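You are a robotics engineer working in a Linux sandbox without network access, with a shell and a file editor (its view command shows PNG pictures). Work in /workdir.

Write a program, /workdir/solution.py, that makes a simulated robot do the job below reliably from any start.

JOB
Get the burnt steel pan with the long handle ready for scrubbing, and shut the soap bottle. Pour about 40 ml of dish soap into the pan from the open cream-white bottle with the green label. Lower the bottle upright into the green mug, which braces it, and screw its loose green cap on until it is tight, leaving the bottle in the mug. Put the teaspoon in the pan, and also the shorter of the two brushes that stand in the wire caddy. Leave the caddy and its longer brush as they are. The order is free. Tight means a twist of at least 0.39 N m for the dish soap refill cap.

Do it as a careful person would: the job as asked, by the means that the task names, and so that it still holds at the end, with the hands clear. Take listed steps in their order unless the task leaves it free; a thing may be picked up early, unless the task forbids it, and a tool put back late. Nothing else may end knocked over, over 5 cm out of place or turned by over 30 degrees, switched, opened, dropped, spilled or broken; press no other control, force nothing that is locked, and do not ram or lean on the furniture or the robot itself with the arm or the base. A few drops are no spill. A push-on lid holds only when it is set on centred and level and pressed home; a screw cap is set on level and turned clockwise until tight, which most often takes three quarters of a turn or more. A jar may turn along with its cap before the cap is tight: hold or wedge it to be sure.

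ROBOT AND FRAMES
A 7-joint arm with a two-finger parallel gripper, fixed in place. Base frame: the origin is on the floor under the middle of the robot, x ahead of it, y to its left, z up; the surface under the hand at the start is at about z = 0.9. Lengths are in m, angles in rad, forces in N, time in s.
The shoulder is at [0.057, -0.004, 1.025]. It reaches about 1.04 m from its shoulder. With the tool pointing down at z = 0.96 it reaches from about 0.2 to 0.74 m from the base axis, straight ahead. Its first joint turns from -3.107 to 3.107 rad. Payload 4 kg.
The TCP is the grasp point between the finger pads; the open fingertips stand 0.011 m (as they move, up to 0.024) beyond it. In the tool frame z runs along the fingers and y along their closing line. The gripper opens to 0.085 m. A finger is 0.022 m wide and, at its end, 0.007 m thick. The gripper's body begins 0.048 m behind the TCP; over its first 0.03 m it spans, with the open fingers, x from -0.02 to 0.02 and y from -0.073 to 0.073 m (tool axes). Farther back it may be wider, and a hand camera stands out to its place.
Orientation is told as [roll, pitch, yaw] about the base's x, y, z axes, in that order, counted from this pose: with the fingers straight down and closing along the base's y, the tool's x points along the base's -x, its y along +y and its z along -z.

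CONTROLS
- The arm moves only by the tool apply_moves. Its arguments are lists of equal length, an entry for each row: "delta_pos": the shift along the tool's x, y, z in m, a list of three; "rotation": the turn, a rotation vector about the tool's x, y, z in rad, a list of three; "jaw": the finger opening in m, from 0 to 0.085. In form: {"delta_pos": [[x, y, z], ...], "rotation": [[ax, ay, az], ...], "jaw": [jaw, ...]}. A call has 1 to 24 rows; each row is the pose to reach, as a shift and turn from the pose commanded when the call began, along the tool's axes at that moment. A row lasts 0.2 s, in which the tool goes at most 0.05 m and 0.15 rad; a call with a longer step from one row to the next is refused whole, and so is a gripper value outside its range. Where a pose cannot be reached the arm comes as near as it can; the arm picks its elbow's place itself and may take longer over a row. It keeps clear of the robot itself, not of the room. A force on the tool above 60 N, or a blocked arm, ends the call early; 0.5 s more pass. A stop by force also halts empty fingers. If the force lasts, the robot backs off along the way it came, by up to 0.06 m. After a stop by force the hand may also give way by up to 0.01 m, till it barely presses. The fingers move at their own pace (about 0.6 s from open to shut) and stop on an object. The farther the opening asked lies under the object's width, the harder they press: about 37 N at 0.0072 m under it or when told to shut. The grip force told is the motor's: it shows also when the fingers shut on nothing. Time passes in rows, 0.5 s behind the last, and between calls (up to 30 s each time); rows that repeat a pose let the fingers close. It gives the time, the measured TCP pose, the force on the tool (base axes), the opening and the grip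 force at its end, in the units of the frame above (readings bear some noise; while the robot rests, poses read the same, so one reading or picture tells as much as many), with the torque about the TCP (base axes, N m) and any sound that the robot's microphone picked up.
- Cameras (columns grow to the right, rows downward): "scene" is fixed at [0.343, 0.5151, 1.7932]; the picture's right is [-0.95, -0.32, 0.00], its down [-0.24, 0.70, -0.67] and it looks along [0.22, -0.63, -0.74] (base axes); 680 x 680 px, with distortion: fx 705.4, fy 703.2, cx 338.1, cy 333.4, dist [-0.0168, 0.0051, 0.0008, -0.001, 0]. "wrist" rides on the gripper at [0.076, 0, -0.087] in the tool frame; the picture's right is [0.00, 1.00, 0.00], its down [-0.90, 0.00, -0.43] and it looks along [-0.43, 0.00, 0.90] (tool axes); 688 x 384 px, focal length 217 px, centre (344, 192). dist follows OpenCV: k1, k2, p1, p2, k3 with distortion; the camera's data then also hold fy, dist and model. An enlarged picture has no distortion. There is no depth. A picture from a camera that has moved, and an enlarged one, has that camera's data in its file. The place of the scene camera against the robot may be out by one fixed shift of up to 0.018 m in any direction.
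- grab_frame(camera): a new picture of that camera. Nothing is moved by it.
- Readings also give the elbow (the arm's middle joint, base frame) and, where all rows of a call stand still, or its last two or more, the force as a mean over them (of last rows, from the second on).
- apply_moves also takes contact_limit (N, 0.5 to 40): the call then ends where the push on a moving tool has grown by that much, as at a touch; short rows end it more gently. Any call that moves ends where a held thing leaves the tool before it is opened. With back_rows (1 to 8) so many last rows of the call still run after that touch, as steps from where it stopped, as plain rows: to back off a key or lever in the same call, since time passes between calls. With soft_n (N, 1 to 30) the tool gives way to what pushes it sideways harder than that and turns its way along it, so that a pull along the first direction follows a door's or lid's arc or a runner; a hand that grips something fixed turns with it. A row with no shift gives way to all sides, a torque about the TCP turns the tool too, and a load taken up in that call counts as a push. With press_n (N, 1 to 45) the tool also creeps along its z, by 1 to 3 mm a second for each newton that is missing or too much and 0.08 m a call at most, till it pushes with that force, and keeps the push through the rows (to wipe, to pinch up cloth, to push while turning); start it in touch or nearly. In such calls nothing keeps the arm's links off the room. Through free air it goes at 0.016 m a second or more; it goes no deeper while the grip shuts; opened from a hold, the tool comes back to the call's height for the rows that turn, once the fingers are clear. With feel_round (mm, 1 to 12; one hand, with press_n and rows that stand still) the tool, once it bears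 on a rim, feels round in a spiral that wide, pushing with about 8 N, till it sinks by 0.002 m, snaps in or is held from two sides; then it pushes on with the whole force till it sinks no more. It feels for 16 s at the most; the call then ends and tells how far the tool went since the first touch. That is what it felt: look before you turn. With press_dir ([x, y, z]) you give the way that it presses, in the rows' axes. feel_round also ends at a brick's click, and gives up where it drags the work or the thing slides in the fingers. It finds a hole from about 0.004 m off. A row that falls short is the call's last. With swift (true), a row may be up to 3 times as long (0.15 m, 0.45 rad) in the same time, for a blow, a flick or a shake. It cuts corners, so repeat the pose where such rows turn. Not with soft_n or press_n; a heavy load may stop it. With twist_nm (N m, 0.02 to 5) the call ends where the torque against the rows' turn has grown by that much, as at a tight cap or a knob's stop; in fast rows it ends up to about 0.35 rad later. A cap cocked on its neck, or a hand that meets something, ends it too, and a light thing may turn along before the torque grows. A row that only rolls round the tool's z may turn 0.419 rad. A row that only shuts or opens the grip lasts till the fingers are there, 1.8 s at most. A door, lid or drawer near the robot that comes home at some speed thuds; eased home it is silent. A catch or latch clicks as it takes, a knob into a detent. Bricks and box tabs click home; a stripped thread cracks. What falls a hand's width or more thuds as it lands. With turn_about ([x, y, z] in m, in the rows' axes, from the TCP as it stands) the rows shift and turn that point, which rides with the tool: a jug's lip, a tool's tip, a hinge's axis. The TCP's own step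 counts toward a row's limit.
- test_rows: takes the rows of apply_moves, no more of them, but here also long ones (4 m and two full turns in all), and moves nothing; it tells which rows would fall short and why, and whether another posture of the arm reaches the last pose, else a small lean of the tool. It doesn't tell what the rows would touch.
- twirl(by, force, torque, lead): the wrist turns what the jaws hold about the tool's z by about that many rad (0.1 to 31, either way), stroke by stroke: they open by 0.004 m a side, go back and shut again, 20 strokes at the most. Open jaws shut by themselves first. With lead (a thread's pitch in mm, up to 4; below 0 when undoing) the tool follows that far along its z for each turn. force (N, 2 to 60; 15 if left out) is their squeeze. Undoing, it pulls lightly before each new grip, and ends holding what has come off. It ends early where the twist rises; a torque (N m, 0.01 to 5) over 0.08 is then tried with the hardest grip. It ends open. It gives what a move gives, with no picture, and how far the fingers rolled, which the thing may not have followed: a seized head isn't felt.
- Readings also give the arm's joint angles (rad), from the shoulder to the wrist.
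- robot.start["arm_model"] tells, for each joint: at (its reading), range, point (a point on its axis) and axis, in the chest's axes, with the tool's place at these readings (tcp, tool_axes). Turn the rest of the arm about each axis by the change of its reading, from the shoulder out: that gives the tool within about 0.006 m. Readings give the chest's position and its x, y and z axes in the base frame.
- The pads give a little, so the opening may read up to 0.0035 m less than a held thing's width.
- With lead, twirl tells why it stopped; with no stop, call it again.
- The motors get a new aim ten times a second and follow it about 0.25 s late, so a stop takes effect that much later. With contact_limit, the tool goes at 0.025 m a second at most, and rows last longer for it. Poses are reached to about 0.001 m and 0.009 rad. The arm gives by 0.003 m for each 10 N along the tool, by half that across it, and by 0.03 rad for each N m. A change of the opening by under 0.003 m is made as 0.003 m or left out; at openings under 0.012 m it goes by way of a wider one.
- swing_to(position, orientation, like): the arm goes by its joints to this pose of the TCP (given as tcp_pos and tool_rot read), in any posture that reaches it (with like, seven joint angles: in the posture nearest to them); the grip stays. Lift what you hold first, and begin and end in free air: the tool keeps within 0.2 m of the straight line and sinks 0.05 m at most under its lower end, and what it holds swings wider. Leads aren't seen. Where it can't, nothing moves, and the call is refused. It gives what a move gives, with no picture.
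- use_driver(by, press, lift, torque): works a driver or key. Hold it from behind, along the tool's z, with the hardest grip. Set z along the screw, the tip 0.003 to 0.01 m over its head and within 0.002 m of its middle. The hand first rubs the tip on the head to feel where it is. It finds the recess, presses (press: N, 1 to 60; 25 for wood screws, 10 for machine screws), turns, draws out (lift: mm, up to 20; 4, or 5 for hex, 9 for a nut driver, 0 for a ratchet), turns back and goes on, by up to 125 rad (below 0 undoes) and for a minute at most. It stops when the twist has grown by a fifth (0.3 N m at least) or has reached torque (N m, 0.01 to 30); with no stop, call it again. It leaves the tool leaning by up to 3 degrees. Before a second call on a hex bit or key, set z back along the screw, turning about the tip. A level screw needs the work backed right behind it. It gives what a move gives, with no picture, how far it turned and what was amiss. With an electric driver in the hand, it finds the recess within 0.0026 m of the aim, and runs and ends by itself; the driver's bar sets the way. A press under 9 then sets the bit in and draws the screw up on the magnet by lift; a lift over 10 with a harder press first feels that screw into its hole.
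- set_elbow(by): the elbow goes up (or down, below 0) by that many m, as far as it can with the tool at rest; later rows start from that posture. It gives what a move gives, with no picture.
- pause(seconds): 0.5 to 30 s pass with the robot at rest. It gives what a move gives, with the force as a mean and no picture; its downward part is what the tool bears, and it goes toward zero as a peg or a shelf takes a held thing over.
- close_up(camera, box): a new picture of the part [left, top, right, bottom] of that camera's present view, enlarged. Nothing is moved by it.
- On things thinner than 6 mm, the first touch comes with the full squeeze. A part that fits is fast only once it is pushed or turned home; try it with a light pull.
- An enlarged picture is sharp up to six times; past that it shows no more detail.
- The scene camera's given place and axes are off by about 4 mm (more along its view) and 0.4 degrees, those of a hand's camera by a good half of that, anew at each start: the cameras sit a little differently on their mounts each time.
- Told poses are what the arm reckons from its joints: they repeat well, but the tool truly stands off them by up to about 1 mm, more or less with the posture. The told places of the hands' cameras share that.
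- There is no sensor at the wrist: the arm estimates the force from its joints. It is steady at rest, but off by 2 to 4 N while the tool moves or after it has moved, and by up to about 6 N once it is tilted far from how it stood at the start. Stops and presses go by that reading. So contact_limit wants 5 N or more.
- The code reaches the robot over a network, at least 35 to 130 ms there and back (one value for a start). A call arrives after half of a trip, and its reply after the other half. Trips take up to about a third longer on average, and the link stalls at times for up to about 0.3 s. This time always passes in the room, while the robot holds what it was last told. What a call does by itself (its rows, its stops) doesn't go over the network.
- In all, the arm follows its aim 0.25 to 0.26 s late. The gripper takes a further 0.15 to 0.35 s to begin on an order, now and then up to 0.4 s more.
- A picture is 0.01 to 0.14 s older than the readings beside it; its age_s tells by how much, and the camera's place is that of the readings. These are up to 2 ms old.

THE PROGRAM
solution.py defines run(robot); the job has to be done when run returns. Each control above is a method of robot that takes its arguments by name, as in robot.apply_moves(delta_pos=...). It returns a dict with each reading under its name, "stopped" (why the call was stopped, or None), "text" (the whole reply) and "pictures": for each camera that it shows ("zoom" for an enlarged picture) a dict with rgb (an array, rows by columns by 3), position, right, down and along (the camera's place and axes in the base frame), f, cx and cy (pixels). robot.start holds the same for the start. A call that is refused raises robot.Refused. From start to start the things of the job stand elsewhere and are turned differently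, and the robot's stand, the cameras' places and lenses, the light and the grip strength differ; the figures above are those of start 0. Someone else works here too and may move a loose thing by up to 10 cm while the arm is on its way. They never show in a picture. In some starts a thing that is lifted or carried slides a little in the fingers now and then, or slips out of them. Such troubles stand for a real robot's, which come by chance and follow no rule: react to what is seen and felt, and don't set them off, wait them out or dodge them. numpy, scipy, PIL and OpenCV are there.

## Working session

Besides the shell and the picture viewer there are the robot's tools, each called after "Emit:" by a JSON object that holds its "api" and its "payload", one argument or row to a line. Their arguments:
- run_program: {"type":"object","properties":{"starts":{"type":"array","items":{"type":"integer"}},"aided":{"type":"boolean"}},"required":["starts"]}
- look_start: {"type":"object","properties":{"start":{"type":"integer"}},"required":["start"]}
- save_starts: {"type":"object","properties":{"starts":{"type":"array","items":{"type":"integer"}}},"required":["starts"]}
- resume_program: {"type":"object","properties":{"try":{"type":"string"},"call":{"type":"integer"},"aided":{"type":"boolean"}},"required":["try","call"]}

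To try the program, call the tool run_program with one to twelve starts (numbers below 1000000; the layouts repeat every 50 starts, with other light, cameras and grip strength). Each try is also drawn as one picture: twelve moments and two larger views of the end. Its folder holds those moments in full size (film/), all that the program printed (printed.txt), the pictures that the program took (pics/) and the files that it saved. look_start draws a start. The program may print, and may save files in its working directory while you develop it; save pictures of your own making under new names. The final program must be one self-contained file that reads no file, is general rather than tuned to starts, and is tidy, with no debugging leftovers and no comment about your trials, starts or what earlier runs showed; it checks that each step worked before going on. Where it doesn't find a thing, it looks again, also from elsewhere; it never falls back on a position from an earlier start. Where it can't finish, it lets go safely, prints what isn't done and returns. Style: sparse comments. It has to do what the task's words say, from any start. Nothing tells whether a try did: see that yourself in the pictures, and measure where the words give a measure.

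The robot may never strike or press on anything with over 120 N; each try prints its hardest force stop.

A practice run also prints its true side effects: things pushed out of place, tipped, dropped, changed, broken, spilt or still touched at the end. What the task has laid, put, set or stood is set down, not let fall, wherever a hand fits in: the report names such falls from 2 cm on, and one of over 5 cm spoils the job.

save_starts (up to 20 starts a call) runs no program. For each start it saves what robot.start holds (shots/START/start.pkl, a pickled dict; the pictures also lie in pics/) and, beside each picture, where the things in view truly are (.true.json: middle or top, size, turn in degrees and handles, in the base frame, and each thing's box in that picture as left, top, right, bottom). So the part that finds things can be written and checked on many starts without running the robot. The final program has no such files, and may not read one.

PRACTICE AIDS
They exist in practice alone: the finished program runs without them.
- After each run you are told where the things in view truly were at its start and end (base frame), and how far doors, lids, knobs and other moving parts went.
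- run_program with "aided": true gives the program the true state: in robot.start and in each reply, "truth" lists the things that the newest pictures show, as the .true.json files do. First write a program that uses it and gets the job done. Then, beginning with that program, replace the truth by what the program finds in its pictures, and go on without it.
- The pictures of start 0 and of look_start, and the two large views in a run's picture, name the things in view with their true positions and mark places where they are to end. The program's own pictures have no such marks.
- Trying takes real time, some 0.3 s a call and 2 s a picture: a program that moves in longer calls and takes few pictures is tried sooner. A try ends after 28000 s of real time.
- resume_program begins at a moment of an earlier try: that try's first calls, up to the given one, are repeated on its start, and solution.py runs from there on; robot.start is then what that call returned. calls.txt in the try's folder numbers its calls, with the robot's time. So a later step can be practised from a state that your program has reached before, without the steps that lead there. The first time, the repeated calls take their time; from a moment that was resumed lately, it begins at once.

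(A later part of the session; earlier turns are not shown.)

```bash
cd /workdir/dev && cat src/f_plan.py; cat rec.py; cat res.py ed.py lg.sh tw.sh
```

```text
class Hold:
    """Where the mouth of the held bottle is and how its axis runs, in the tool's axes."""

    SQUARE = tool_axes(0.0, BOTTLE_TILT).T @ UP

    def __init__(self, seen, axis):
        self.seen, self.mouth, self.axis = seen, seen * [1, 0, 1], unit(axis * [1, 0, 1])
        self.foot = self.mouth - BOTTLE_H * self.axis

    def slid(self, seen):
        """The hold after the bottle has sunk and swung about its centre of weight."""
        shift = seen - self.seen
        return Hold(seen, 0.11 * self.axis + shift - (shift @ self.axis) * self.axis)

    def spheres(self):
        edge = self.foot + 0.006 * self.axis + (BOTTLE_R - 0.006) * ring(8) @ turn_between(UP, self.axis).T
        return np.vstack([beads(self.foot + BOTTLE_R * self.axis, self.foot + SHOULDER_H * self.axis, BOTTLE_R, 6),
                          beads(self.mouth - 0.035 * self.axis, self.mouth - 0.01 * self.axis, 0.018, 2),
                          np.c_[edge, np.full(8, 0.007)]])

    def upright(self, foot, azimuth):
        R = tool_axes(azimuth, BOTTLE_TILT) @ turn_between(self.axis, self.SQUARE)
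        return foot - R @ self.foot, R

    def tipped(self, spot, azimuth, side, angle):
        """The bottle rolled to one side, with its lip as near to the spot as the pan's rim lets it come."""
        level = self.upright(spot, azimuth)[1]
        R = turn(-side * angle * heading(azimuth)) @ level
        body = min(BOTTLE_H * np.cos(angle), (0.075 + 0.0185 * np.cos(angle)) / np.tan(angle + 1e-6))
        height = max(spot[2] - COUNTER, PAN_H + 0.02 + 0.0185 * np.sin(angle) + body + 0.03 * np.cos(angle))
        lip = self.mouth + side * NECK_R * level.T @ heading(azimuth + np.pi / 2)
        return above(spot, height) - R @ lip, R


class Planner:
    """Picks the poses of each grasp and placement for things where they were last seen."""

    def __init__(self, arm, world):
        self.arm, self.world, self.radial = arm, world, arm.model.radial

    def bottle_grasp(self):
        foot = self.world.at["bottle"]
        grasp = foot + BOTTLE_GRIP_H * UP
        options = []
        for offset in np.arange(-2.0, 2.01, 0.2):
            azimuth = self.radial(foot) + offset
            R = tool_axes(azimuth, BOTTLE_TILT)
            ready = grasp - 0.08 * heading(azimuth) + 0.02 * UP
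            q = self.arm.model.solve(ready, R)
            if q is not None:
                options.append((0.1 * abs(abs(offset) - 0.7) + 0.6 * (q[5] < 0),
                                [(ready, R), (grasp, R), (above(grasp, BOTTLE_GRIP_H + CARRY_H), R)], None))
        return self.arm.choose(options, skip=("bottle", "mug") if self.world.braced() else ("bottle",), jaw=OPEN)[0][:2]

    def carries(self, hold, goal, azimuth):
        """Ways to carry the upright bottle to above the goal, turning sooner or later on the way."""
        start, facing = self.arm.p + self.arm.R @ hold.foot, azimuth_of(self.arm.R[:, 2])
        first, last = wrap(facing - self.radial(start)), wrap(azimuth - self.radial(goal))
        for gone, turned in ((0.5, 0.5), (0.15, 0.65), (0.9, 0.15)):
            half = above(start + gone * (goal - start), CARRY_H)
            yield [hold.upright(half, self.radial(half) + first + turned * (last - first)),
                   hold.upright(above(goal, CARRY_H), azimuth)]

    def pour(self, hold, steepest):
        """The way to the pan, and the lip's spot, the azimuth and the side to pour with."""
        pan = self.world.at["pan"]
        now = wrap(azimuth_of(self.arm.R[:, 2]) - self.radial(self.arm.p))
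        options = []
        for offset, side, shy in itertools.product(np.arange(-1.2, 1.21, 0.2), (-1, 1), (0.0, 0.5, 1.0)):
            azimuth = self.radial(pan) + offset
            spot = (above(pan, 0.155 + 0.045 * shy) - 0.02 * shy * heading(azimuth)
                    - side * (0.012 + 0.014 * shy) * heading(azimuth + np.pi / 2))
            roll = [hold.tipped(spot, azimuth, side, angle) for angle in np.linspace(0, steepest, 13)]
            if self.arm.room(roll[::-4], ("bottle",))[0] > 0.003:
                options += [(0.05 * abs(offset - now) + 0.01 * k + 0.25 * shy, way + roll, (spot, azimuth, side))
                            for k, way in enumerate(self.carries(hold, spot, azimuth))]
        poses, label = self.arm.choose(options, skip=("bottle",), onward=True, enough=0.022)
        return poses[:2], label

    def stand(self, hold, place, skip):
        """The way to above the place where the bottle is to stand, and the azimuth there."""
        options = []
        for offset in np.arange(-2.1, 2.11, 0.3):
            azimuth = self.radial(place) + offset
            p, R = hold.upright(place, azimuth)
            down = [(p, R), (p - 0.08 * R[:, 2], R)]
            options += [(0.1 * abs(abs(offset) - 1.3) + 0.01 * k, way + down, azimuth)
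                        for k, way in enumerate(self.carries(hold, place, azimuth))]
        poses, azimuth = self.arm.choose(options, skip, onward=True)
        return poses[:2], azimuth

    def cap_grasp(self):
        cap = self.world.at["cap"]
        options = []
        for offset in np.arange(-2.4, 2.41, 0.3):
            for tilt in (0.0, 0.2, -0.2, 0.4, -0.4, 0.6):
                R = tool_axes(self.radial(cap) + offset, tilt)
                grasp = cap + (0.0105 + 0.005 * abs(tilt)) * UP - (0.0165 - 0.008 * abs(tilt)) * R[:, 2]
                options.append((0.03 * abs(offset) + 0.8 * abs(tilt), [(grasp - 0.06 * R[:, 2], R), (grasp, R)], None))
        return self.arm.choose(options, skip=("cap", "counter"), jaw=JAWS["cap"], enough=0.02)[0]

    def cap_turn(self, opening):
        """A grasp of the fallen cap, and the pose in which it rests a quarter turn nearer to lying on its opening."""
        cap, flat = self.world.at["cap"], opening[2] > 0.5

        def resting(R, opening):
            middle = above(cap, CAP_R * np.hypot(*opening[:2]) + CAP_H / 2 * abs(opening[2]))
            return middle + (0.004 if flat else -0.004) * opening - 0.0175 * R[:, 2], R

        options = []
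        for azimuth in azimuth_of(opening) + np.arange(0, 2 * np.pi, np.pi / 6 if flat else np.pi):
            for first, last in ((0.9, -0.67), (-0.67, 0.9), (0.55, -0.67), (-0.35, 0.9)):
                (p, R), after = resting(tool_axes(azimuth, first), opening), tool_axes(azimuth, last)
                turned = after @ R.T @ opening
                if turned[2] < (0.05 if flat else -0.9):
                    options.append((1.57 - abs(first - last), [(p - 0.04 * R[:, 2] + 0.03 * UP, R), (p, R)], resting(after, turned)))
        return self.arm.choose(options, skip=("cap", "counter"), jaw=JAWS["cap"], enough=0.02)

    def free_spot(self, radius):
        """The clearest of the places on the counter where the things stood at first, or between them."""
        spots = [(a + b) / 2 for a, b in itertools.combinations_with_replacement(self.world.spots, 2)]
        return max(spots, key=lambda spot: min(self.world.clearance(np.array([[*spot, radius]]), ("counter",)), 0.06)
                   - 0.1 * abs(apart(spot, self.arm.model.shoulder) - 0.45) - 0.2 * min(apart(spot, a) for a in self.world.spots))

    def set_down(self, rest, spot, jaw):
        """Poses that bring the hand down over the spot, as high and as tilted as in the pose of rest."""
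        p = np.r_[spot[:2], rest[0][2]]
        turns = [turn(angle * UP) @ rest[1] for angle in np.arange(0, 2 * np.pi, 0.35)]
        options = [(0.1 * np.linalg.norm(turn_of(R.T @ self.arm.R)), [(p + 0.06 * UP, R), (p, R)], None) for R in turns]
        return self.arm.choose(options, skip=("counter",), jaw=jaw, enough=0.02)[0]

    def over_neck(self, level, point, slant):
        """The tool's axes from which a point of the tool can be turned clockwise on the bottle's mouth."""
        mouth = self.world.at["bottle"] + BOTTLE_H * UP
        options = []
        for offset in np.arange(-3.0, 3.01, 0.3):
            start = self.radial(mouth) + offset - azimuth_of(level[:, 0])
            turns = [turn(UP * (start - angle)) @ level for angle in np.linspace(0, STROKE, 6)]
            cocked = turns[0] @ turn([0, -slant, 0])
            poses = [(mouth + 0.055 * UP - turns[0] @ point, turns[0])] + [(mouth - R @ point, R) for R in [cocked] + turns]
            options.append((0.1 * abs(offset - STROKE / 2), poses, turns[0]))
        return self.arm.choose(options, skip=("bottle",), jaw=JAWS["cap"])[1]

    def rod_grasp(self, name):
        """Across the middle of a rod that lies on the counter, by preference with the camera on its handle's side."""
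        point, way, jaw = self.world.at[name], self.world.facing[name] + np.pi, JAWS[name]
        options = []
        for flip, tilt, lean in itertools.product((0.0, np.pi), (0.0, 0.2, -0.2, 0.4), (0.0, 0.2, -0.2)):
            R = turn(lean * heading(way)) @ tool_axes(way + flip, tilt)
            lift = 0.0015 + 0.011 * abs(np.sin(tilt)) + (0.007 + jaw / 2) * abs(np.sin(lean))
            grasp = above(point, lift) + 0.01 * heading(way + flip) - fingertip(0.0) * R[:, 2]
            options.append((0.08 * flip + 0.8 * abs(tilt) + 0.2 * (tilt < 0) + 3.0 * abs(lean),
                            [(grasp - 0.07 * R[:, 2], R), (grasp, R)], None))
        return self.arm.choose(options, skip=(name, "counter"), jaw=jaw, enough=0.02)[0]

    def lay(self, end, along, slope, aside, jaw):
        """Poses that stand a held rod's end on the pan's floor, with the rod sloping up toward the far rim."""
        pan = self.world.at["pan"]
        options = []
        for offset in np.arange(-0.9, 0.91, 0.15):
            azimuth = self.radial(pan) + offset
            for steeper, share in ((0.0, 1.0), (0.1, 1.0), (0.0, 0.5), (0.2, 1.0), (0.2, 0.3), (0.35, 0.5), (0.55, 0.5)):
                spot = above(pan, PAN_FLOOR) - 0.047 * heading(azimuth - np.arcsin(share * aside / 0.047))
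                for lean in (0.0, 0.3):
                    over, R = (tool_axes(azimuth, slope + steeper + more) @ turn_between(along, np.eye(3)[0]) for more in (lean, 0))
                    options.append((0.15 * abs(offset) + 2.0 * steeper + 0.6 * (1 - share) + 0.2 * lean,
                                    [(spot + 0.09 * UP - over @ end, over), (spot - R @ end, R)], None))
        return self.arm.choose(options, skip=("counter",), jaw=jaw, enough=0.015)[0]


import pickle, sys, traceback
NAMES={'bottle':'dish soap refill bottle','pan':'burnt milk pan','mug':'used mug','spoon':'used teaspoon','brush':'coconut fibre pot brush','cap':'dish soap refill cap','long':'wooden dish brush','wire':'wire sink caddy'}
REC=None
KNOWN='t,tcp_pos,tool_rot,force,mean force,torque,gripper_width,finger_force,joint angles,elbow,chest position,chest axes,joints allow a turn about the tool\'s z of'.split(',')
def log(*a):
    REC.lines.append('  '+' '.join(str(x) for x in a))
def say(*a):
    log(*a);print(*a)
class Rec:
    def __init__(s,robot):
        s.r=robot;s.start=robot.start;s.Refused=robot.Refused;s.T={};s.n=0;s.lines=[];s.shots=[];s.take('start',{},robot.start)
    def take(s,name,kw,o):
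        if 'tcp_pos' in o: s.last=o
        f=sys._getframe();tags=[]
        while f:
            n=f.f_code.co_name
            if n not in ('take','call','run','rows','trace','<listcomp>','run0','attempt') and f.f_code.co_filename==s.take.__code__.co_filename:
                tags.append(n+(':'+f.f_locals['name'] if isinstance(f.f_locals.get('name'),str) else ''))
            f=f.f_back
        tag='/'.join(tags[::-1]);ch=[];seen=[]
        for t in o.get('truth') or []:
            for k,v in NAMES.items():
                if t['name']==v:
                    old=s.T.get(k);s.T[k]=t;seen.append(k)
                    if not old or old['centre']!=t['centre'] or old['yaw']!=t['yaw'] or old['tilt']!=t['tilt']:
                        ch.append('%s%s y%d t%d'%(k,t['centre'],t['yaw'],t['tilt']))
                    if old and np.linalg.norm(np.subtract(old['centre'],t['centre']))>0.012 and s.last['finger_force']<1 and 'lay' not in tag:
                        print('JUMP',s.n,tag,k,old['centre'],t['centre'],t['tilt'])
        s.lines.append('%d %.1f %s %s p%s w%.4f F%s %s %s %s'%(s.n,o.get('t',0),name,tag,o.get('tcp_pos'),o.get('gripper_width',0),o.get('force'),(o.get('stopped') or '')[:70],' '.join(l for l in o.get('text','').split('\n') if 'tcp_pos' in o and s.n and l.split(':')[0] not in KNOWN and not l.startswith('stopped'))[:200],' '.join(ch)))
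        for c in o.get('pictures') or {}:
            s.shots.append(dict(n=s.n,cam=c,of=kw.get('camera',c),tag=tag,T=dict(s.T),seen=seen,**{k:s.last.get(k) for k in ('tcp_pos','tool_rot','joint angles','gripper_width')}))
    def __getattr__(s,name):
        def call(**kw):
            s.n+=1
            try: o=getattr(s.r,name)(**kw)
            except s.Refused as e:
                s.lines.append('%d REFUSED %s %s'%(s.n,name,e));s.n-=1;raise
            s.take(name,kw,o);return o
        return call
SNAP={}
def snap(job):
    d=lambda o:{k:v for k,v in o.__dict__.items() if k not in ('robot','arm','world','eyes','plan','model','lens','hold','rims','planes')}
    SNAP[REC.n]=pickle.dumps(dict(job=d(job),arm=d(job.arm),eyes=d(job.eyes),world=d(job.world)))
_attempt=Job.attempt
def attempt(job,step,tries):
    def run0():
        snap(job);log('STEP',step.__name__,REC.n);return step()
    run0.__name__=step.__name__
    return _attempt(job,run0,tries)
Job.attempt=attempt
run0=run
def run(robot):
    global REC
    REC=Rec(robot)
    try: run0(REC)
    except Exception: log(traceback.format_exc());print(traceback.format_exc()[-200:])
    pickle.dump(SNAP,open('snap.pkl','wb'));open('log.txt','w').write('\n'.join(REC.lines)+'\n');pickle.dump((REC.shots,{k:v for k,v in robot.start.items() if k!='pictures'}),open('shots.pkl','wb'))
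# res.py RUN CALL 'code' : build a solution that restores the snapshot and runs code (job, robot available)
import sys,pickle,glob
run,n,code=sys.argv[1],int(sys.argv[2]),sys.argv[3]
S=pickle.load(open('/workdir/runs/%s/snap.pkl'%run,'rb'));b=S[max(k for k in S if k<=n)]
src=''.join(open(f).read() for f in sorted(glob.glob('/workdir/dev/src/[a-g]_*.py')))
src+='''
def run(robot):
    robot.start=dict(robot.start,pictures={c:robot.grab_frame(camera=c)["pictures"][c] for c in ("wrist","scene")})
    job=Job(robot);S=pickle.loads(%r)
    job.__dict__.update(S['job']);job.eyes.__dict__.update(S['eyes']);job.world.__dict__.update(S['world']);job.eyes.recalibrate=lambda *a:None
    arm,eyes,world=job.arm,job.eyes,job.world
'''%b+''.join('    '+l+'\n' for l in code.split('\n'))
open('/workdir/solution.py','w').write(src+open('/workdir/dev/rec.py').read())
def sub(f,*pairs):
    f=f if '/' in f else '/workdir/dev/src/'+f
    s=open(f).read()
    for a,b in pairs:
        assert a in s,(f,a)
        s=s.replace(a,b)
    open(f,'w').write(s)
# lg.sh RUN pattern [before] [after] [width]
sed "s/ joints allow a turn about the tool's z of: \[[^]]*\]//; s/pNone w0.0000 FNone//; s/: the force on the tool changed by as much as was[a-z ]*//; s/apply_moves //" /workdir/runs/$1/log.txt | grep -h -B${3:-0} -A${4:-0} "$2" | grep -v '^--' | cut -c1-${5:-200}
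for d in /workdir/runs/$1*; do echo -n "${d##*start}: "; grep -A1 "rub_round " $d/log.txt | grep -o "bottle\[[^]]*\] y[-0-9]*\|cap\[[^]]*\] y[-0-9]*\|mug\[[^]]*\] y[-0-9]*\|twist .*" | python3 -c "
import sys,re
b=c=m=None;o=[]
for l in sys.stdin:
    n=[float(x) for x in re.findall(r'-?\d+\.?\d*(?:e[-+]\d+)?',l)]
    if l[0]=='b': b=n[-1]
    elif l[0]=='c': c=n[-1]
    elif l[0]=='m': m=n[-1]
    else: o.append('[%s b%s %.2f F%d (%.0f,%.0f,%.0f)]'%(None if b is None or c is None else int((c-b)%360),None if b is None else int(b),n[2],n[5],*n[6:9]))
print(' '.join(o[-${2:-8}:]))"; done
```

```bash
cd /workdir/dev && ls ../runs | tr '\n' ' '; echo; bash tw.sh 030 14; cat r5.py r6.py r7.py
```

```text
004_start4 005_start4 006_start4 007_start4 008_start4 009_start4 010_start4 011_start4 012_start4 013_start4 014_start4 015_start4 016_start4 017_start0 017_start35 018_start1 019_start1 020_start1 020_start17 021_start1 021_start17 022_start17 023_start1 024_start1 025_start14 025_start22 025_start28 025_start3 025_start33 025_start35 025_start40 025_start7 026_start14 027_start14 028_start14 029_start2 029_start5 030_start10 030_start6 030_start8 030_start9 
10: [189 b-78 0.20 F49 (0,-0,23)] [174 b-78 0.24 F50 (1,0,23)] [157 b-78 0.13 F51 (0,-0,22)] [141 b-78 0.11 F52 (0,0,22)] [125 b-78 0.09 F50 (1,0,22)] [109 b-78 0.02 F50 (-0,-0,22)] [93 b-78 0.16 F50 (0,-0,22)] [77 b-78 0.13 F53 (0,-0,22)] [61 b-78 0.15 F45 (0,1,21)] [48 b-80 0.41 F48 (0,1,20)] [45 b-83 0.49 F48 (2,2,20)] [44 b-86 0.22 F51 (2,1,20)] [44 b-90 0.54 F52 (2,1,20)] [44 b-93 0.48 F49 (3,0,20)]
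6: [159 b-91 0.00 F51 (1,-2,22)] [143 b-91 -0.01 F51 (0,-1,22)] [127 b-91 -0.06 F51 (0,-1,22)] [111 b-91 -0.13 F51 (0,-1,22)] [95 b-91 -0.01 F53 (-0,-0,21)] [79 b-91 0.04 F48 (1,-1,21)] [66 b-93 0.30 F49 (2,-1,21)] [63 b-99 0.37 F53 (1,-1,21)] [64 b-107 0.55 F54 (2,-1,21)] [64 b-115 0.35 F50 (1,-1,21)] [63 b-122 0.28 F50 (1,-1,21)] [64 b-130 0.30 F53 (0,-1,21)] [63 b-138 0.45 F51 (0,-1,21)] [63 b-145 0.42 F53 (0,-1,21)]
8: [None bNone -0.10 F50 (1,-1,22)] [342 b103 -0.20 F51 (1,-1,22)] [325 b103 0.06 F51 (1,-1,21)] [310 b103 -0.22 F50 (1,-1,21)] [294 b103 -0.07 F49 (1,-1,21)] [277 b103 -0.10 F52 (1,-1,21)] [262 b103 -0.11 F51 (0,-1,20)] [245 b103 -0.02 F50 (0,-1,20)] [229 b103 -0.24 F50 (1,-0,20)] [216 b101 0.21 F50 (1,-1,20)] [215 b94 0.30 F49 (2,-1,20)] [213 b87 0.47 F50 (1,-0,20)] [214 b79 0.29 F54 (1,-1,20)] [214 b71 0.33 F52 (1,-1,20)]
9: [56 b-169 0.16 F51 (1,-1,23)] [39 b-169 0.15 F50 (1,-0,22)] [24 b-169 0.14 F51 (1,-0,22)] [8 b-169 0.14 F53 (1,-0,22)] [351 b-169 0.13 F50 (1,-1,22)] [335 b-169 0.11 F52 (1,-0,22)] [319 b-169 0.17 F51 (1,-0,22)] [303 b-169 -0.03 F52 (1,-0,21)] [287 b-169 0.14 F52 (1,-0,21)] [272 b-169 0.24 F48 (2,-0,21)] [258 b-170 0.54 F49 (2,-0,21)] [254 b-175 0.60 F54 (1,-0,21)] [254 b177 0.58 F51 (1,-0,21)] [254 b169 0.46 F53 (1,-1,21)]
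from data import *
ims=[]
for r in runs('025_start22,025_start35,025_start40'):
    for pat,n,h,r0,r1 in (('calibrate','mug',MUG_H,0.02,0.05),('soap/find:pan','pan',PAN_H,0.035,0.085)):
        s=next(shots(r,pat));v=mk(s)
        A=np.linspace(0,2*np.pi,600)+s.facing[n];Rr=np.linspace(r0,r1,150 if n=='mug' else 250)
        P=above(s.at[n],h)+Rr[:,None,None]*heading(A)
        im=cv2.remap(s.pic['rgb'],v.project(P).astype(np.float32),None,cv2.INTER_LINEAR);im=(255*(im/255.)**0.6).astype(np.uint8)
        im[::25,:12]=(255,0,0);ims.append(im)
sheet([np.vstack(ims[k:k+2]) for k in (0,2,4)],3,'/workdir/view/a.png')
from data import *
for k in LOOKS: LOOKS[k]=(LOOKS[k][0],0)
ims=[];n=sys.argv[2]
for r in runs(sys.argv[1]):
    S=list(shots(r,'survey/outlook'));W=[mk(s) for s in S];s=S[-1];sh=s.arm.model.shoulder;bad=[]
    def ok(P):
        d=np.hypot(*(P-sh).T[:2]);m=(d>0.12)&(d<0.95)
        for b in bad: m&=np.hypot(*(P-b).T[:2])>0.08
        return m
    for k in range(3):
        p,a,x=search(n,W,s.at['cap'],0.6,ok);bad.append(p);h=0.15 if n=='caddy' else 0.005
        P=patch(above(p,h),0.11,0.0015).reshape(147,147,3);t=[]
        for v in sorted(W,key=lambda v:np.isnan(v.sample(P)[0]).sum())[:2]:
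            im=cv2.remap(v.rgb,v.project(P).astype(np.float32),None,1);t.append((255*(im/255.)**0.6).astype(np.uint8))
        im=np.vstack(t);cv2.putText(im,'%s %.2f'%(s.run[9:],x),(3,12),0,0.45,(255,255,0));ims.append(im)
sheet(ims,12,'/workdir/view/%s.png'%n)
from data import *
r=runs('025_start14')[0];ims=[]
for c in (np.zeros(6),corr('025_start14')):
  for s in shots(r,'calibrate/glance'):
    v=mk(s,c);p=fit_mug(v,s.at['mug'])[0];im=draw(v,mug_outline(p)[0][0]);m,n,w=edge_marks(v,*mug_outline(p)[0],0.006)
    for u,x in zip(m,w): cv2.circle(im,tuple(u.round().astype(int).tolist()),1,(0,0,255) if x>.3 else (255,255,0),-1)
    ims.append(im[60:330,200:490])
sheet(ims,6,'/workdir/view/a.png')
```

```bash
cd /workdir/runs && for d in 00[4-9]* 01[0-6]*; do echo "== $d $(wc -l < $d/printed.txt) $(wc -l < $d/calls.txt)"; done; cat ../dev/e4.py ../dev/e5.py; cat ../dev/lib0.py
```

```text
== 004_start4 99 16
== 005_start4 24 59
== 006_start4 17 19
== 007_start4 20 48
== 008_start4 9 87
== 009_start4 26 114
== 010_start4 10 120
== 011_start4 40 141
== 012_start4 20 148
== 013_start4 27 157
== 014_start4 11 182
== 015_start4 8 200
== 016_start4 13 197
def run(robot):
    a=Arm(robot); a.jaw=0.0
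    az=0.1;R=frame(az,0.9,np.pi);h=unit(R[:,2]*[1,1,0]);left=np.cross(UP,h)
    P=np.array([0.788,-0.222,1.045])-0.015*left
    lip=R.T@(np.array([0,0,0.072])+0.0145*left)
    def pose(th):
        Q=Rot.from_rotvec(-h*np.radians(th)).as_matrix()@R
        t=np.radians(th)+1e-6;z=max(1.055,0.985+0.0185*np.sin(t)+min(0.19*np.cos(t),(0.075+0.0185*np.cos(t))/np.tan(t)))
        return np.array([P[0],P[1],z])-Q@lip,Q
    a.go(a.p+[0,0,0.04]);a.go(*pose(0),step=0.02)
    robot.pause(seconds=1)
    w=robot.grab_frame(camera='wrist')['pictures']['wrist']
    zoom(robot,'wrist',w,a.p+[0,0,0.072],0.017)
    last=0
    for th in (55,63,68,72,75,77,79,81,83):
        o=a.rows([pose(t) for t in np.linspace(last,th,int((th-last)/3)+2)[1:]]);last=th
        robot.grab_frame(camera='wrist')
        F=[robot.pause(seconds=0.5) for i in range(6 if th>70 else 1)]
        print(th,np.degrees(np.arccos((a.R@R.T)[2,2])).round(2),o['t'],F[-1]['t'],[f['mean force'][2] for f in F],o['joint angles'])
    sc=robot.grab_frame(camera='scene')['pictures']['scene']
    zoom(robot,'scene',sc,P,0.15)
    o=a.rows([pose(t) for t in np.linspace(last,0,20)[1:]])
    robot.pause(seconds=1)
    w=robot.grab_frame(camera='wrist')['pictures']['wrist']
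    zoom(robot,'wrist',w,a.p+[0,0,0.072],0.017)
def run(robot):
    a=Arm(robot); a.jaw=0.0
    def rep(tag,o=None):
        o=o or a.last
        print(tag,o['tcp_pos'],o['tool_rot'],o['force'],o['torque'],o['gripper_width'],o['joint angles'])
    def tr():
        T=truth(robot.grab_frame(camera='scene'))
        for n in ('dish soap refill bottle','used mug','dish soap refill cap'):
            if n in T: print('   ',n,T[n]['centre'],T[n]['yaw'],T[n]['tilt'],T[n]['foot_top_z'])
        return T
    M=np.array([0.2851,-0.1918,0]);R=frame(0.8,0.9,np.pi)
    a.go([0.6,-0.2,1.17],frame(0.3,0.9,np.pi),step=0.03);rep('a')
    a.go(M+[0,0,1.16],R,step=0.03);a.go(M+[0,0,1.125],R);a.go(M+[0,0,1.122],R);rep('over')
    robot.grab_frame(camera='wrist')
    o=a.go(M+[0,0,1.015],R,step=0.01,contact_limit=8);rep('in');tr()
    a.grip(0.085);h=unit(R[:,2]*[1,1,0])
    a.go(a.p-0.05*h+[0,0,0.03],R,step=0.015);a.go(a.p+[0,0,0.12],R);T=tr()
    C=np.array([0.48,-0.1,0]);R=frame(-0.2,0,np.pi)
    a.swing(C+[0,0,1.2],R,[-0.2,0.2,0,1.2,0,1.7,0]);rep('sw')
    a.go(C+[0,0,0.97],R,jaw=0.055);robot.grab_frame(camera='wrist')
    a.go(C+[0,0,0.94],R,jaw=0.045)
    a.go(C+[0,0,0.905],R,step=0.003,contact_limit=6);rep('touch')
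    a.go(a.p+[0,0,0.006],R);a.grip(0.02);rep('cap')
    a.go(C+[0,0,1.16],R);robot.grab_frame(camera='wrist');T=tr()
    B=np.array(T['dish soap refill bottle']['centre'])
    a.go(B+[0,0,0.14],R);a.go(B+[0,0,0.13],R);rep('above');tr();robot.grab_frame(camera='wrist')
    a.go(B+[0,0,0.09],R,step=0.002,contact_limit=6);rep('on');tr()
import numpy as np, cv2, time, pickle
from scipy.spatial.transform import Rotation as Rot
R0=np.diag([-1.,1.,-1.])
UP=np.array([0,0,1.])
def unit(v):
    v=np.asarray(v,float); return v/np.linalg.norm(v)
def frame(az,tilt,roll=0.):
    return Rot.from_euler('z',az).as_matrix()@Rot.from_euler('y',-tilt).as_matrix()@R0@Rot.from_euler('z',roll).as_matrix()
class Arm:
    def __init__(s,robot):
        s.r=robot; s.take(robot.start); s.jaw=0.085 if s.last['finger_force']<1 else 0.
    def take(s,o):
        s.last=o; s.p=np.array(o['tcp_pos']); s.R=Rot.from_euler('xyz',o['tool_rot']).as_matrix()@R0
        s.q=np.array(o['joint angles'])
        if o.get('stopped'): print('STOP',o['stopped'])
        return o
    def rows(s,poses,jaw=None,**k):
        if jaw is not None: s.jaw=jaw
        return s.take(s.r.apply_moves(delta_pos=[(s.R.T@(p-s.p)).tolist() for p,R in poses],rotation=[Rot.from_matrix(s.R.T@R).as_rotvec().tolist() for p,R in poses],jaw=[s.jaw]*len(poses),**k))
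    def go(s,p,R=None,step=0.04,turn=0.13,jaw=None,**k):
        p=np.array(p,float); R=s.R if R is None else R
        while True:
            w=Rot.from_matrix(s.R.T@R).as_rotvec()
            n=int(max(1,np.ceil(np.linalg.norm(p-s.p)/step),np.ceil(np.linalg.norm(w)/turn)))
            o=s.rows([(s.p+(p-s.p)*i/n,s.R@Rot.from_rotvec(w*i/n).as_matrix()) for i in range(1,min(n,24)+1)],jaw,**k)
            if n<=24 or o['stopped'] or 'short' in o['text']: return o
    def grip(s,j):
        return s.rows([(s.p,s.R)]*2,j)
    def swing(s,p,R,like=None):
        k={} if like is None else dict(like=list(map(float,like)))
        return s.take(s.r.swing_to(position=list(map(float,p)),orientation=Rot.from_matrix(R@R0).as_euler('xyz').tolist(),**k))
def proj(c,P):
    d=np.asarray(P,float)-c['position']; z=d@c['along']
    return np.stack([c['cx']+c['f']*(d@c['right'])/z,c['cy']+c.get('fy',c['f'])*(d@c['down'])/z],-1)
def zoom(robot,name,c,P,rad):
    u=proj(c,P); r=c['f']*rad/((np.array(P)-c['position'])@c['along'])
    H,W=c['rgb'].shape[:2]
    return robot.close_up(camera=name,box=[int(max(0,u[0]-r)),int(max(0,u[1]-r)),int(min(W,u[0]+r)),int(min(H,u[1]+r))])
def truth(o):
    t=o['truth']
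    t=t['things'] if isinstance(t,dict) and 'things' in t else t
    if isinstance(t,dict): t=[x for v in t.values() for x in (v['things'] if isinstance(v,dict) else v)]
    return {x['name']:x for x in t}
```

```bash
cd /workdir/runs && for d in 010* 011* 012* 013* 014*; do echo "== $d"; cut -c1-220 $d/printed.txt; tail -n +113 $d/calls.txt | grep -v grab_frame | cut -c1-140 | tail -5; done 2>&1 | head -150
```

```text
== 010_start4
['t: 145.5', 'tcp_pos: [0.2849, -0.1914, 1.114]', 'tool_rot: [0.0, -0.007, 0.944]', 'force: [-1.2, 0.3, 0.2]', 'mean force: [-1.09, 0.24, -0.12]', 'torque: [0.0, -0.24, -0.1]', 'gripper_width: 0.0541', 'finger_force: 0.0
    [('bottle', [0.284, -0.191, 1.002], 164.0, 0, [0.907, 1.097]), ('ed mug', [0.294, -0.175, 0.947], 61.0, 0, [0.9, 0.995]), ('ll cap', [0.284, -0.191, 1.095], 157.0, 0, [1.086, 1.104])]
['t: 160.5', 'tcp_pos: [0.2845, -0.1915, 1.1135]', 'tool_rot: [0.002, -0.004, -0.003]', 'force: [0.3, -0.4, -0.3]', 'mean force: [0.36, -0.39, -0.54]', 'torque: [0.01, 0.03, -0.1]', 'gripper_width: 0.0541', 'finger_force
    [('bottle', [0.285, -0.191, 1.002], 120.0, 0, [0.907, 1.097]), ('ed mug', [0.294, -0.175, 0.947], 61.0, 0, [0.9, 0.995]), ('ll cap', [0.285, -0.191, 1.094], 42.0, 0, [1.086, 1.103])]
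['t: 182.7', 'tcp_pos: [0.2845, -0.1913, 1.1129]', 'tool_rot: [-0.003, -0.009, 0.105]', 'force: [1.6, -0.2, 1.5]', 'mean force: [1.36, -0.49, 0.99]', 'torque: [0.09, 0.19, -0.06]', 'gripper_width: 0.0541', 'finger_force:
    [('bottle', [0.285, -0.191, 1.002], 81.0, 0, [0.907, 1.097]), ('ed mug', [0.294, -0.175, 0.947], 61.0, 0, [0.9, 0.995]), ('ll cap', [0.285, -0.191, 1.093], -72.0, 0, [1.085, 1.102])]
['t: 204.6', 'tcp_pos: [0.2844, -0.1923, 1.1128]', 'tool_rot: [-0.012, -0.009, 0.211]', 'force: [0.8, 0.1, 0.6]', 'mean force: [0.7, 0.37, 0.6]', 'torque: [-0.13, -0.06, 0.03]', 'gripper_width: 0.0541', 'finger_force: 0.
    [('bottle', [0.285, -0.191, 1.002], 26.0, 0, [0.907, 1.097]), ('ed mug', [0.294, -0.175, 0.947], 61.0, 0, [0.9, 0.995]), ('ll cap', [0.285, -0.191, 1.093], 174.0, 0, [1.084, 1.102])]
['t: 227.1', 'tcp_pos: [0.2847, -0.1925, 1.1124]', 'tool_rot: [-0.011, 0.0, 0.312]', 'force: [0.0, -2.2, -0.4]', 'mean force: [-0.09, -2.04, -0.17]', 'torque: [0.19, -0.08, -0.05]', 'gripper_width: 0.0541', 'finger_force
    [('bottle', [0.286, -0.192, 1.002], -44.0, 0, [0.907, 1.097]), ('ed mug', [0.295, -0.176, 0.947], 59.0, 0, [0.9, 0.995]), ('ll cap', [0.286, -0.192, 1.092], 60.0, 0, [1.084, 1.101])]
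116 145.5 s twirl
117 160.5 s twirl
118 182.7 s twirl
119 204.6 s twirl
120 227.1 s twirl
== 011_start4
140.3 [0.2854, -0.1916, 1.1154] [-0.009, -0.002, -1.095] [-1.9, -0.6, -1.5] [-0.31, -0.06, -0.18] 0.0359 31.1 2.262
    [('tle', [0.285, -0.191, 1.002], -41.0, 0), ('mug', [0.294, -0.175, 0.947], 62.0, 0), ('cap', [0.285, -0.191, 1.096], 40.0, 1)]
142.6 [0.2863, -0.1911, 1.1147] [0.002, -0.002, -1.101] [-2.3, 0.9, 29.9] [-2.36, 0.82, 26.18] [-0.16, 0.16, -0.15] 0.0356 30.3 2.257
    [('tle', [0.286, -0.191, 1.002], -41.0, 0), ('mug', [0.294, -0.175, 0.947], 62.0, 0), ('cap', [0.286, -0.191, 1.096], 40.0, 0)]
145.2 [0.2869, -0.1915, 1.1139] [0.0, 0.002, -2.089] [-3.4, 1.0, 31.3] [-0.19, 0.0, -0.18] 0.0356 30.7 1.548
    [('tle', [0.286, -0.191, 1.002], -41.0, 0), ('mug', [0.294, -0.175, 0.947], 62.0, 0), ('cap', [0.287, -0.192, 1.095], -16.0, 0)]
147.8 [0.2868, -0.192, 1.1133] [-0.002, 0.011, -3.093] [-3.1, 3.0, 27.6] [-0.5, -0.18, -0.03] 0.0356 31.2 0.635
    [('tle', [0.286, -0.191, 1.002], -41.0, 0), ('mug', [0.294, -0.175, 0.947], 62.0, 0), ('cap', [0.286, -0.192, 1.095], -74.0, 0)]
150.4 [0.2865, -0.1922, 1.1125] [-0.009, 0.011, 2.196] [-3.8, -0.2, 25.3] [-0.21, -0.22, -0.04] 0.0356 30.9 -0.333
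    [('tle', [0.286, -0.191, 1.002], -42.0, 0), ('mug', [0.294, -0.175, 0.947], 62.0, 0), ('cap', [0.286, -0.192, 1.094], -131.0, 0)]
153.1 [0.2865, -0.1923, 1.1114] [-0.009, -0.002, 1.192] [-2.0, 1.1, 28.5] [-0.23, 0.17, 0.01] 0.0356 31.0 -1.311
    [('tle', [0.286, -0.191, 1.002], -42.0, 0), ('mug', [0.294, -0.175, 0.947], 62.0, 0), ('cap', [0.286, -0.192, 1.093], 172.0, 0)]
155.7 [0.2863, -0.1919, 1.1108] [-0.003, -0.012, 0.192] [-2.4, 0.3, 29.7] [0.06, -0.1, 0.0] 0.0356 30.6 -2.295
    [('tle', [0.287, -0.191, 1.002], -42.0, 0), ('mug', [0.294, -0.175, 0.947], 62.0, 0), ('cap', [0.287, -0.191, 1.093], 115.0, 0)]
157.4 [0.2868, -0.1924, 1.1109] [-0.001, -0.012, 0.194] [-0.2, -0.6, -1.1] [-0.49, -0.49, -0.75] [0.03, -0.14, -0.09] 0.0549 0.1 -2.293
    [('tle', [0.286, -0.191, 1.002], -42.0, 0), ('mug', [0.294, -0.175, 0.947], 62.0, 0), ('cap', [0.286, -0.191, 1.093], 115.0, 0)]
165.2 [0.2854, -0.1914, 1.1126] [0.002, 0.003, -1.593] [0.0, 0.4, -1.9] [-0.02, 0.38, -1.77] [-0.01, -0.2, -0.16] 0.0369 30.5 1.0
    [('tle', [0.286, -0.191, 1.002], -42.0, 0), ('mug', [0.294, -0.175, 0.947], 62.0, 0), ('cap', [0.285, -0.191, 1.093], 115.0, 0)]
167.4 [0.286, -0.1903, 1.1121] [0.009, 0.0, -1.594] [-0.9, -1.6, 29.5] [-0.83, -1.22, 25.88] [-0.13, -0.17, -0.16] 0.0369 31.0 0.998
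    [('tle', [0.286, -0.19, 1.002], -42.0, 0), ('mug', [0.294, -0.175, 0.947], 62.0, 0), ('cap', [0.286, -0.19, 1.093], 115.0, 0)]
170.0 [0.2864, -0.1908, 1.1114] [0.002, 0.007, -2.586] [-3.5, -0.4, 29.3] [-0.35, -0.17, 0.17] 0.0369 31.4 0.34
    [('tle', [0.286, -0.191, 1.002], -42.0, 0), ('mug', [0.295, -0.175, 0.947], 62.0, 0), ('cap', [0.287, -0.19, 1.092], 58.0, 0)]
173.0 [0.288, -0.1902, 1.1105] [-0.003, 0.004, 2.705] [-3.2, 1.8, 27.8] [-0.09, -0.33, 0.33] 0.0369 30.7 -0.288
    [('tle', [0.288, -0.19, 1.002], -91.0, 0), ('mug', [0.297, -0.175, 0.947], 56.0, 0), ('cap', [0.288, -0.19, 1.092], 3.0, 0)]
175.7 [0.2891, -0.1918, 1.1092] [-0.011, 0.001, 1.703] [2.7, 1.1, 24.6] [-0.29, -0.11, 0.23] 0.0369 30.8 -0.963
    [('tle', [0.289, -0.192, 1.002], -145.0, 0), ('mug', [0.301, -0.178, 0.947], 49.0, 0), ('cap', [0.289, -0.192, 1.092], -52.0, 0)]
178.3 [0.2888, -0.1924, 1.1084] [-0.009, -0.007, 0.703] [-0.1, -1.3, 27.7] [0.19, -0.42, 0.2] 0.0369 31.4 -1.854
    [('tle', [0.289, -0.193, 1.002], 160.0, 0), ('mug', [0.302, -0.18, 0.947], 46.0, 0), ('cap', [0.289, -0.192, 1.092], -107.0, 0)]
180.9 [0.2884, -0.193, 1.1076] [0.003, -0.018, -0.3] [0.8, -1.8, 30.9] [0.12, -0.13, 0.26] 0.0369 31.2 -2.817
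    [('tle', [0.289, -0.193, 1.002], 104.0, 0), ('mug', [0.302, -0.18, 0.947], 45.0, 0), ('cap', [0.289, -0.193, 1.092], -163.0, 0)]
182.7 [0.2886, -0.1932, 1.1077] [0.002, -0.016, -0.302] [0.6, -0.2, 0.5] [0.71, -0.26, 0.76] [0.03, 0.08, -0.06] 0.0556 0.0 -2.82
    [('tle', [0.289, -0.193, 1.002], 104.0, 0), ('mug', [0.302, -0.18, 0.947], 45.0, 0), ('cap', [0.289, -0.193, 1.092], -162.0, 0)]
190.8 [0.2859, -0.1911, 1.1123] [0.002, 0.005, -2.093] [-1.9, -2.6, 0.3] [-1.99, -2.35, 0.13] [0.32, -0.38, -0.3] 0.0359 30.7 0.497
    [('tle', [0.287, -0.192, 1.002], 104.0, 1), ('mug', [0.302, -0.18, 0.947], 45.0, 0), ('cap', [0.286, -0.191, 1.093], -163.0, 1)]
193.0 [0.2869, -0.1907, 1.1121] [0.009, 0.005, -2.091] [0.6, -4.0, 30.3] [-0.14, -3.98, 26.18] [0.21, -0.19, -0.16] 0.0356 30.4 0.501
    [('tle', [0.288, -0.192, 1.002], 104.0, 1), ('mug', [0.302, -0.18, 0.948], 45.0, 0), ('cap', [0.287, -0.191, 1.092], -163.0, 1)]
197.2 [0.2874, -0.189, 1.1115] [-0.002, 0.009, -3.081] [-1.3, 1.0, 27.9] [0.11, -0.23, 0.27] 0.0359 30.8 -0.152
    [('tle', [0.287, -0.189, 1.002], 48.0, 0), ('mug', [0.302, -0.181, 0.947], 27.0, 0), ('cap', [0.287, -0.189, 1.092], 141.0, 0)]
198.8 [0.2874, -0.1892, 1.1115] [0.004, 0.009, -3.086] [-1.5, 1.0, 27.9] [-1.42, 1.03, 27.91] [-0.06, -0.27, 0.13] 0.0356 31.3 -0.157
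    [('tle', [0.287, -0.189, 1.002], 47.0, 0), ('mug', [0.302, -0.181, 0.947], 27.0, 0), ('cap', [0.287, -0.189, 1.092], 140.0, 0)]
137 189.3 s apply_moves
138 190.8 s apply_moves
139 193.0 s apply_moves
140 197.2 s apply_moves
141 198.8 s pause
== 012_start4
167.6 [0.2858, -0.1903, 1.1122] -91 [-0.6, -1.7, 29.9] -0.19 b -42.0 m 62.0 c 115.0 rel 157.0 
169.1 [0.2863, -0.1907, 1.1118] -125 [-1.0, -3.3, 28.4] -0.03 b -42.0 m 62.0 c 81.0 rel 123.0 
170.3 [0.2864, -0.1909, 1.1116] -132 [-2.0, -3.4, 30.6] -0.11 b -42.0 m 62.0 c 74.0 rel 116.0 
171.5 [0.2866, -0.1911, 1.1115] -138 [-2.2, -1.3, 29.6] 0.02 b -42.0 m 62.0 c 68.0 rel 110.0 
172.8 [0.2868, -0.1909, 1.1115] -143 [-2.8, -2.8, 28.2] 0.11 b -42.0 m 62.0 c 62.0 rel 104.0 
174.0 [0.2867, -0.1908, 1.1113] -149 [-3.7, -0.8, 32.4] 0.15 b -43.0 m 62.0 c 56.0 rel 99.0 
175.2 [0.2865, -0.1907, 1.1112] -155 [-3.6, 0.0, 32.0] 0.22 b -45.0 m 61.0 c 51.0 rel 96.0 
176.4 [0.2869, -0.1904, 1.111] -161 [-2.7, -0.2, 30.7] 0.34 b -49.0 m 60.0 c 45.0 rel 94.0 
177.7 [0.2869, -0.1907, 1.1109] -167 [-2.1, -0.3, 29.5] 0.31 b -54.0 m 59.0 c 40.0 rel 94.0 
178.9 [0.287, -0.191, 1.1109] -167 [-2.4, 0.2, 33.9] 0.08 b -54.0 m 59.0 c 40.0 rel 94.0 
180.1 [0.2872, -0.1908, 1.1089] -173 [-2.3, 0.2, 31.8] 0.26 b -56.0 m 59.0 c 38.0 rel 94.0 
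181.4 [0.2874, -0.1905, 1.1069] -179 [-0.6, -0.6, 31.9] 0.3 b -57.0 m 59.0 c 36.0 rel 93.0 
182.7 [0.2873, -0.1904, 1.1058] -180 [-1.2, -1.2, 36.8] 0.0 b -58.0 m 59.0 c 36.0 rel 94.0 
183.9 [0.2879, -0.1905, 1.1015] 174 [-1.5, 0.3, 33.7] -0.01 b -58.0 m 58.0 c 36.0 rel 94.0 
185.1 [0.2881, -0.1907, 1.0994] 169 [-1.7, 0.7, 37.5] 0.38 b -59.0 m 58.0 c 34.0 rel 93.0 
186.3 [0.2882, -0.1911, 1.096] 169 [-0.6, 1.7, 37.3] 0.12 b -59.0 m 58.0 c 34.0 rel 93.0 
187.5 [0.2883, -0.1909, 1.093] 163 [-0.9, -0.2, 39.5] 0.42 b -62.0 m 58.0 c 31.0 rel 93.0 
188.8 [0.2884, -0.191, 1.0929] 157 [-1.7, 0.8, 46.6] 0.45 b -68.0 m 58.0 c 25.0 rel 93.0 
190.0 [0.2882, -0.191, 1.0929] 151 [-2.8, 1.3, 46.6] 0.31 b -74.0 m 57.0 c 19.0 rel 93.0 
191.9 [0.2886, -0.1918, 1.093] 151 [-0.8, 0.3, -0.6] -0.02 b -74.0 m 57.0 c 19.0 rel 93.0 
144 186.3 s apply_moves
145 187.5 s apply_moves
146 188.8 s apply_moves
147 190.0 s apply_moves
148 191.9 s apply_moves
== 013_start4
169.2 [0.2865, -0.1911, 1.1344] -91 [-0.9, -0.7, 0.3] -0.13 0.0237 b -42.0 m 62.0 c 115.0 rel 157.0 
STOP stopped in row 8: the force on the tool changed by as much as was asked; the commanded pose now lies on the row's line, as far along as the tool got
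171.4 [0.2859, -0.1909, 1.1258] -91 [-0.1, -1.1, 0.9] 0.07 0.0237 b -42.0 m 62.0 c 115.0 rel 157.0 
173.7 [0.2864, -0.1904, 1.1247] -91 [-3.0, -3.2, 44.7] 0.13 0.026 b -42.0 m 62.0 c 115.0 rel 157.0 
175.2 [0.2867, -0.1906, 1.1243] -125 [-1.6, -1.0, 46.9] 0.07 0.026 b -42.0 m 62.0 c 81.0 rel 123.0 
176.4 [0.2868, -0.1904, 1.1243] -132 [-3.6, -2.2, 42.3] 0.05 0.026 b -42.0 m 62.0 c 74.0 rel 116.0 
177.6 [0.2868, -0.1907, 1.1242] -137 [-3.4, -2.4, 47.0] 0.03 0.0265 b -42.0 m 62.0 c 69.0 rel 111.0 
178.9 [0.287, -0.1906, 1.1244] -144 [-4.3, -1.9, 43.7] 0.07 0.026 b -42.0 m 62.0 c 63.0 rel 105.0 
180.1 [0.2871, -0.1905, 1.1242] -149 [-4.6, -2.3, 47.0] 0.07 0.0265 b -43.0 m 62.0 c 57.0 rel 100.0 
181.3 [0.2873, -0.1905, 1.1242] -155 [-3.2, -1.8, 46.2] 0.31 0.0265 b -43.0 m 61.0 c 51.0 rel 94.0 
182.5 [0.2873, -0.1906, 1.1241] -161 [-4.9, -1.9, 44.7] 0.37 0.0265 b -45.0 m 61.0 c 45.0 rel 90.0 
183.7 [0.2871, -0.1907, 1.1241] -167 [-3.7, 0.1, 46.4] 0.44 0.0265 b -48.0 m 60.0 c 40.0 rel 88.0 
184.9 [0.2874, -0.1905, 1.1241] -173 [-3.6, -0.3, 43.0] 0.39 0.026 b -52.0 m 60.0 c 34.0 rel 86.0 
186.2 [0.2873, -0.1909, 1.1241] -179 [-4.0, -0.3, 45.0] 0.39 0.0265 b -58.0 m 59.0 c 29.0 rel 87.0 
187.4 [0.2875, -0.1908, 1.1241] 175 [-3.3, -0.8, 43.5] 0.44 0.026 b -64.0 m 58.0 c 23.0 rel 87.0 
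188.7 [0.2877, -0.1912, 1.124] 169 [-2.7, 0.2, 43.2] 0.42 0.026 b -69.0 m 58.0 c 17.0 rel 86.0 
189.9 [0.2873, -0.1916, 1.124] 163 [-2.5, 1.6, 45.4] 0.37 0.026 b -75.0 m 58.0 c 11.0 rel 86.0 
191.3 [0.2874, -0.1917, 1.124] 162 [-2.4, 1.6, 45.6] 0.1 0.0265 b -76.0 m 57.0 c 11.0 rel 87.0 
192.4 [0.2874, -0.1917, 1.124] 162 [-2.4, 1.6, 45.6] 0.01 0.0265 b -76.0 m 57.0 c 11.0 rel 87.0 
193.5 [0.2874, -0.1917, 1.124] 162 [-2.4, 1.5, 45.6] 0.0 0.026 b -76.0 m 57.0 c 11.0 rel 87.0 
STOP stopped in row 1: the held thing left the tool; the commanded pose is now the measured one
194.5 [0.2853, -0.191, 1.136] 162 [0.1, -1.1, -1.6] -0.29 0.0237 b -76.0 m 57.0 c 11.0 rel 87.0 
[0.02, -0.19, -0.23]
[0.16, -0.07, -0.14]
[0.07, -0.36, -0.2]
[-0.04, -0.41, -0.01]
[0.26, -0.23, -0.09]
153 195.8 s apply_moves
154 197.0 s apply_moves
155 198.2 s apply_moves
156 199.4 s apply_moves
157 200.6 s apply_moves
== 014_start4
sw [0.5085, -0.2172, 1.1997] [-0.7, -0.1, -1.1] 0.0853 [-0.405, 0.513, 0.127, 0.674, -0.07, 1.96, -0.979] {}
g [0.5092, -0.2267, 0.9256] [-1.5, 0.4, 0.0] 0.0073 [-0.407, 0.56, 0.098, 1.494, -0.056, 1.087, -0.951] {'centre': [0.508, -0.217, 0.907], 'yaw': 95.0, 'tilt': 1, 'foot_top_z': [0.9, 0.915], 'handles': [[0.51, -0.236, 0.
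up [0.5085, -0.2275, 1.0808] [0.7, -0.1, -3.2] 0.0073 [-0.4, 0.461, 0.122, 1.147, -0.051, 1.534, -0.956] {'centre': [0.507, -0.218, 1.062], 'yaw': 95.0, 'tilt': 1, 'foot_top_z': [1.055, 1.07], 'handles': [[0.509, -0.237,
over [0.7946, -0.2448, 0.985] [0.3, -0.9, -2.9] 0.0073 [-0.396, 0.791, -0.145, 1.047, 0.131, 0.712, -0.044] {'centre': [0.797, -0.245, 0.964], 'yaw': 163.0, 'tilt': 34, 'foot_top_z': [0.919, 1.009], 'handles': [[0.812, -
STOP stopped in row 5: the force on the tool changed by as much as was asked; the commanded pose now lies on the row's line, as far along as the tool got
down [0.7956, -0.2456, 0.9689] [-1.9, 0.5, 0.4] 0.0073 [-0.396, 0.805, -0.14, 1.072, 0.133, 0.672, -0.047] {'centre': [0.798, -0.246, 0.948], 'yaw': 163.0, 'tilt': 35, 'foot_top_z': [0.902, 0.993], 'handles': [[0.813, -0
open [0.7956, -0.2456, 0.969] [-1.4, 0.3, 0.1] 0.0221 [-0.396, 0.805, -0.14, 1.073, 0.133, 0.672, -0.047] {'centre': [0.799, -0.242, 0.945], 'yaw': 167.0, 'tilt': 39, 'foot_top_z': [0.895, 0.994], 'handles': [[0.814, -0.
out [0.7521, -0.2319, 1.035] [0.8, 0.5, -1.0] 0.0221 [-0.414, 0.644, -0.154, 1.166, 0.117, 0.74, -0.042] {'centre': [0.799, -0.242, 0.945], 'yaw': 167.0, 'tilt': 39, 'foot_top_z': [0.895, 0.994], 'handles': [[0.814, -0.2
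look [0.6639, 0.1034, 1.0719] [-3.1, -0.9, 1.8] 0.0848 [-0.97, 0.888, -1.157, 2.014, 0.955, -0.412, 0.058] {}
look [0.6354, 0.1846, 1.0327] [1.1, -2.2, -0.3] 0.0848 [0.29, 0.606, -0.408, 2.236, -0.681, -1.271, 0.389] {}
look [0.6432, 0.2284, 1.0315] [1.2, -3.1, 0.4] 0.0848 [0.55, 0.761, -0.442, 1.836, -1.232, -1.48, 0.661] {}
178 232.1 s close_up
179 234.4 s apply_moves
180 234.6 s close_up
181 235.8 s apply_moves
182 235.9 s close_up
```

```bash
cd /workdir/dev && python3 -m py_compile rec.py && bash lg.sh 030_start9 "STEP\|cap_on_bottle" 0 0 150; bash lg.sh 030_start9 "rub_round" 0 0 220 | head -8; grep -c . ../runs/030_start9/calls.txt; sed -n '128,140p' ../runs/030_start9/calls.txt
```

```text
  STEP survey 0
  STEP soap 27
  STEP cap 80
  STEP cap 117
145 0.0 close_up cap/cap_on_bottle/close_up    
165 0.0 close_up cap/cap_on_bottle/close_up    
  STEP spoon 180
  STEP spoon 195
  STEP spoon 214
  STEP brush 244
  STEP let_go 273
146 256.2 cap/rub_round/grip p[0.3132, -0.0978, 1.1722] w0.0237 F[-0.3, 0.2, 0.0]  
147 256.9 cap/rub_round/settle/go p[0.3133, -0.0981, 1.1339] w0.0237 F[0.9, 0.2, 0.4]  
148 258.8 cap/rub_round/feel/go p[0.3136, -0.0983, 1.1272] w0.0237 F[0.7, 0.3, 0.6] stopped in row 7
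149 261.4 cap/rub_round p[0.314, -0.0988, 1.1262] w0.0248 F[-4.3, 3.0, 45.0]  bottle[0.314, -0.099, 1.002] y-168 t0 cap[0.315, -0.099, 1.094] y-81 t0
150 262.8 cap/rub_round p[0.3144, -0.0988, 1.126] w0.0248 F[-3.1, 2.0, 48.6]  bottle[0.314, -0.098, 1.002] y-168 t0 cap[0.314, -0.099, 1.094] y-97 t0
151 264.2 cap/rub_round p[0.315, -0.0989, 1.1256] w0.0252 F[-3.7, 0.3, 51.7]  bottle[0.314, -0.098, 1.002] y-169 t0 mug[0.33, -0.092, 0.947] y19 t0 cap[0.314, -0.098, 1.094] y-113 t0
152 265.6 cap/rub_round p[0.315, -0.0985, 1.1254] w0.0252 F[-3.8, 1.8, 50.9]  cap[0.315, -0.099, 1.093] y-130 t0
153 266.9 cap/rub_round p[0.315, -0.0985, 1.1253] w0.0252 F[-3.2, 1.2, 51.8]  bottle[0.314, -0.099, 1.002] y-169 t0 cap[0.315, -0.099, 1.093] y-145 t0
274
128 220.4 s apply_moves
129 220.5 s close_up
130 221.9 s apply_moves
131 227.4 s swing_to
132 227.4 s close_up
133 228.7 s apply_moves
134 231.9 s apply_moves
135 232.8 s apply_moves
136 232.9 s close_up
137 234.1 s apply_moves
138 239.3 s apply_moves
139 244.1 s apply_moves
140 245.8 s apply_moves
```

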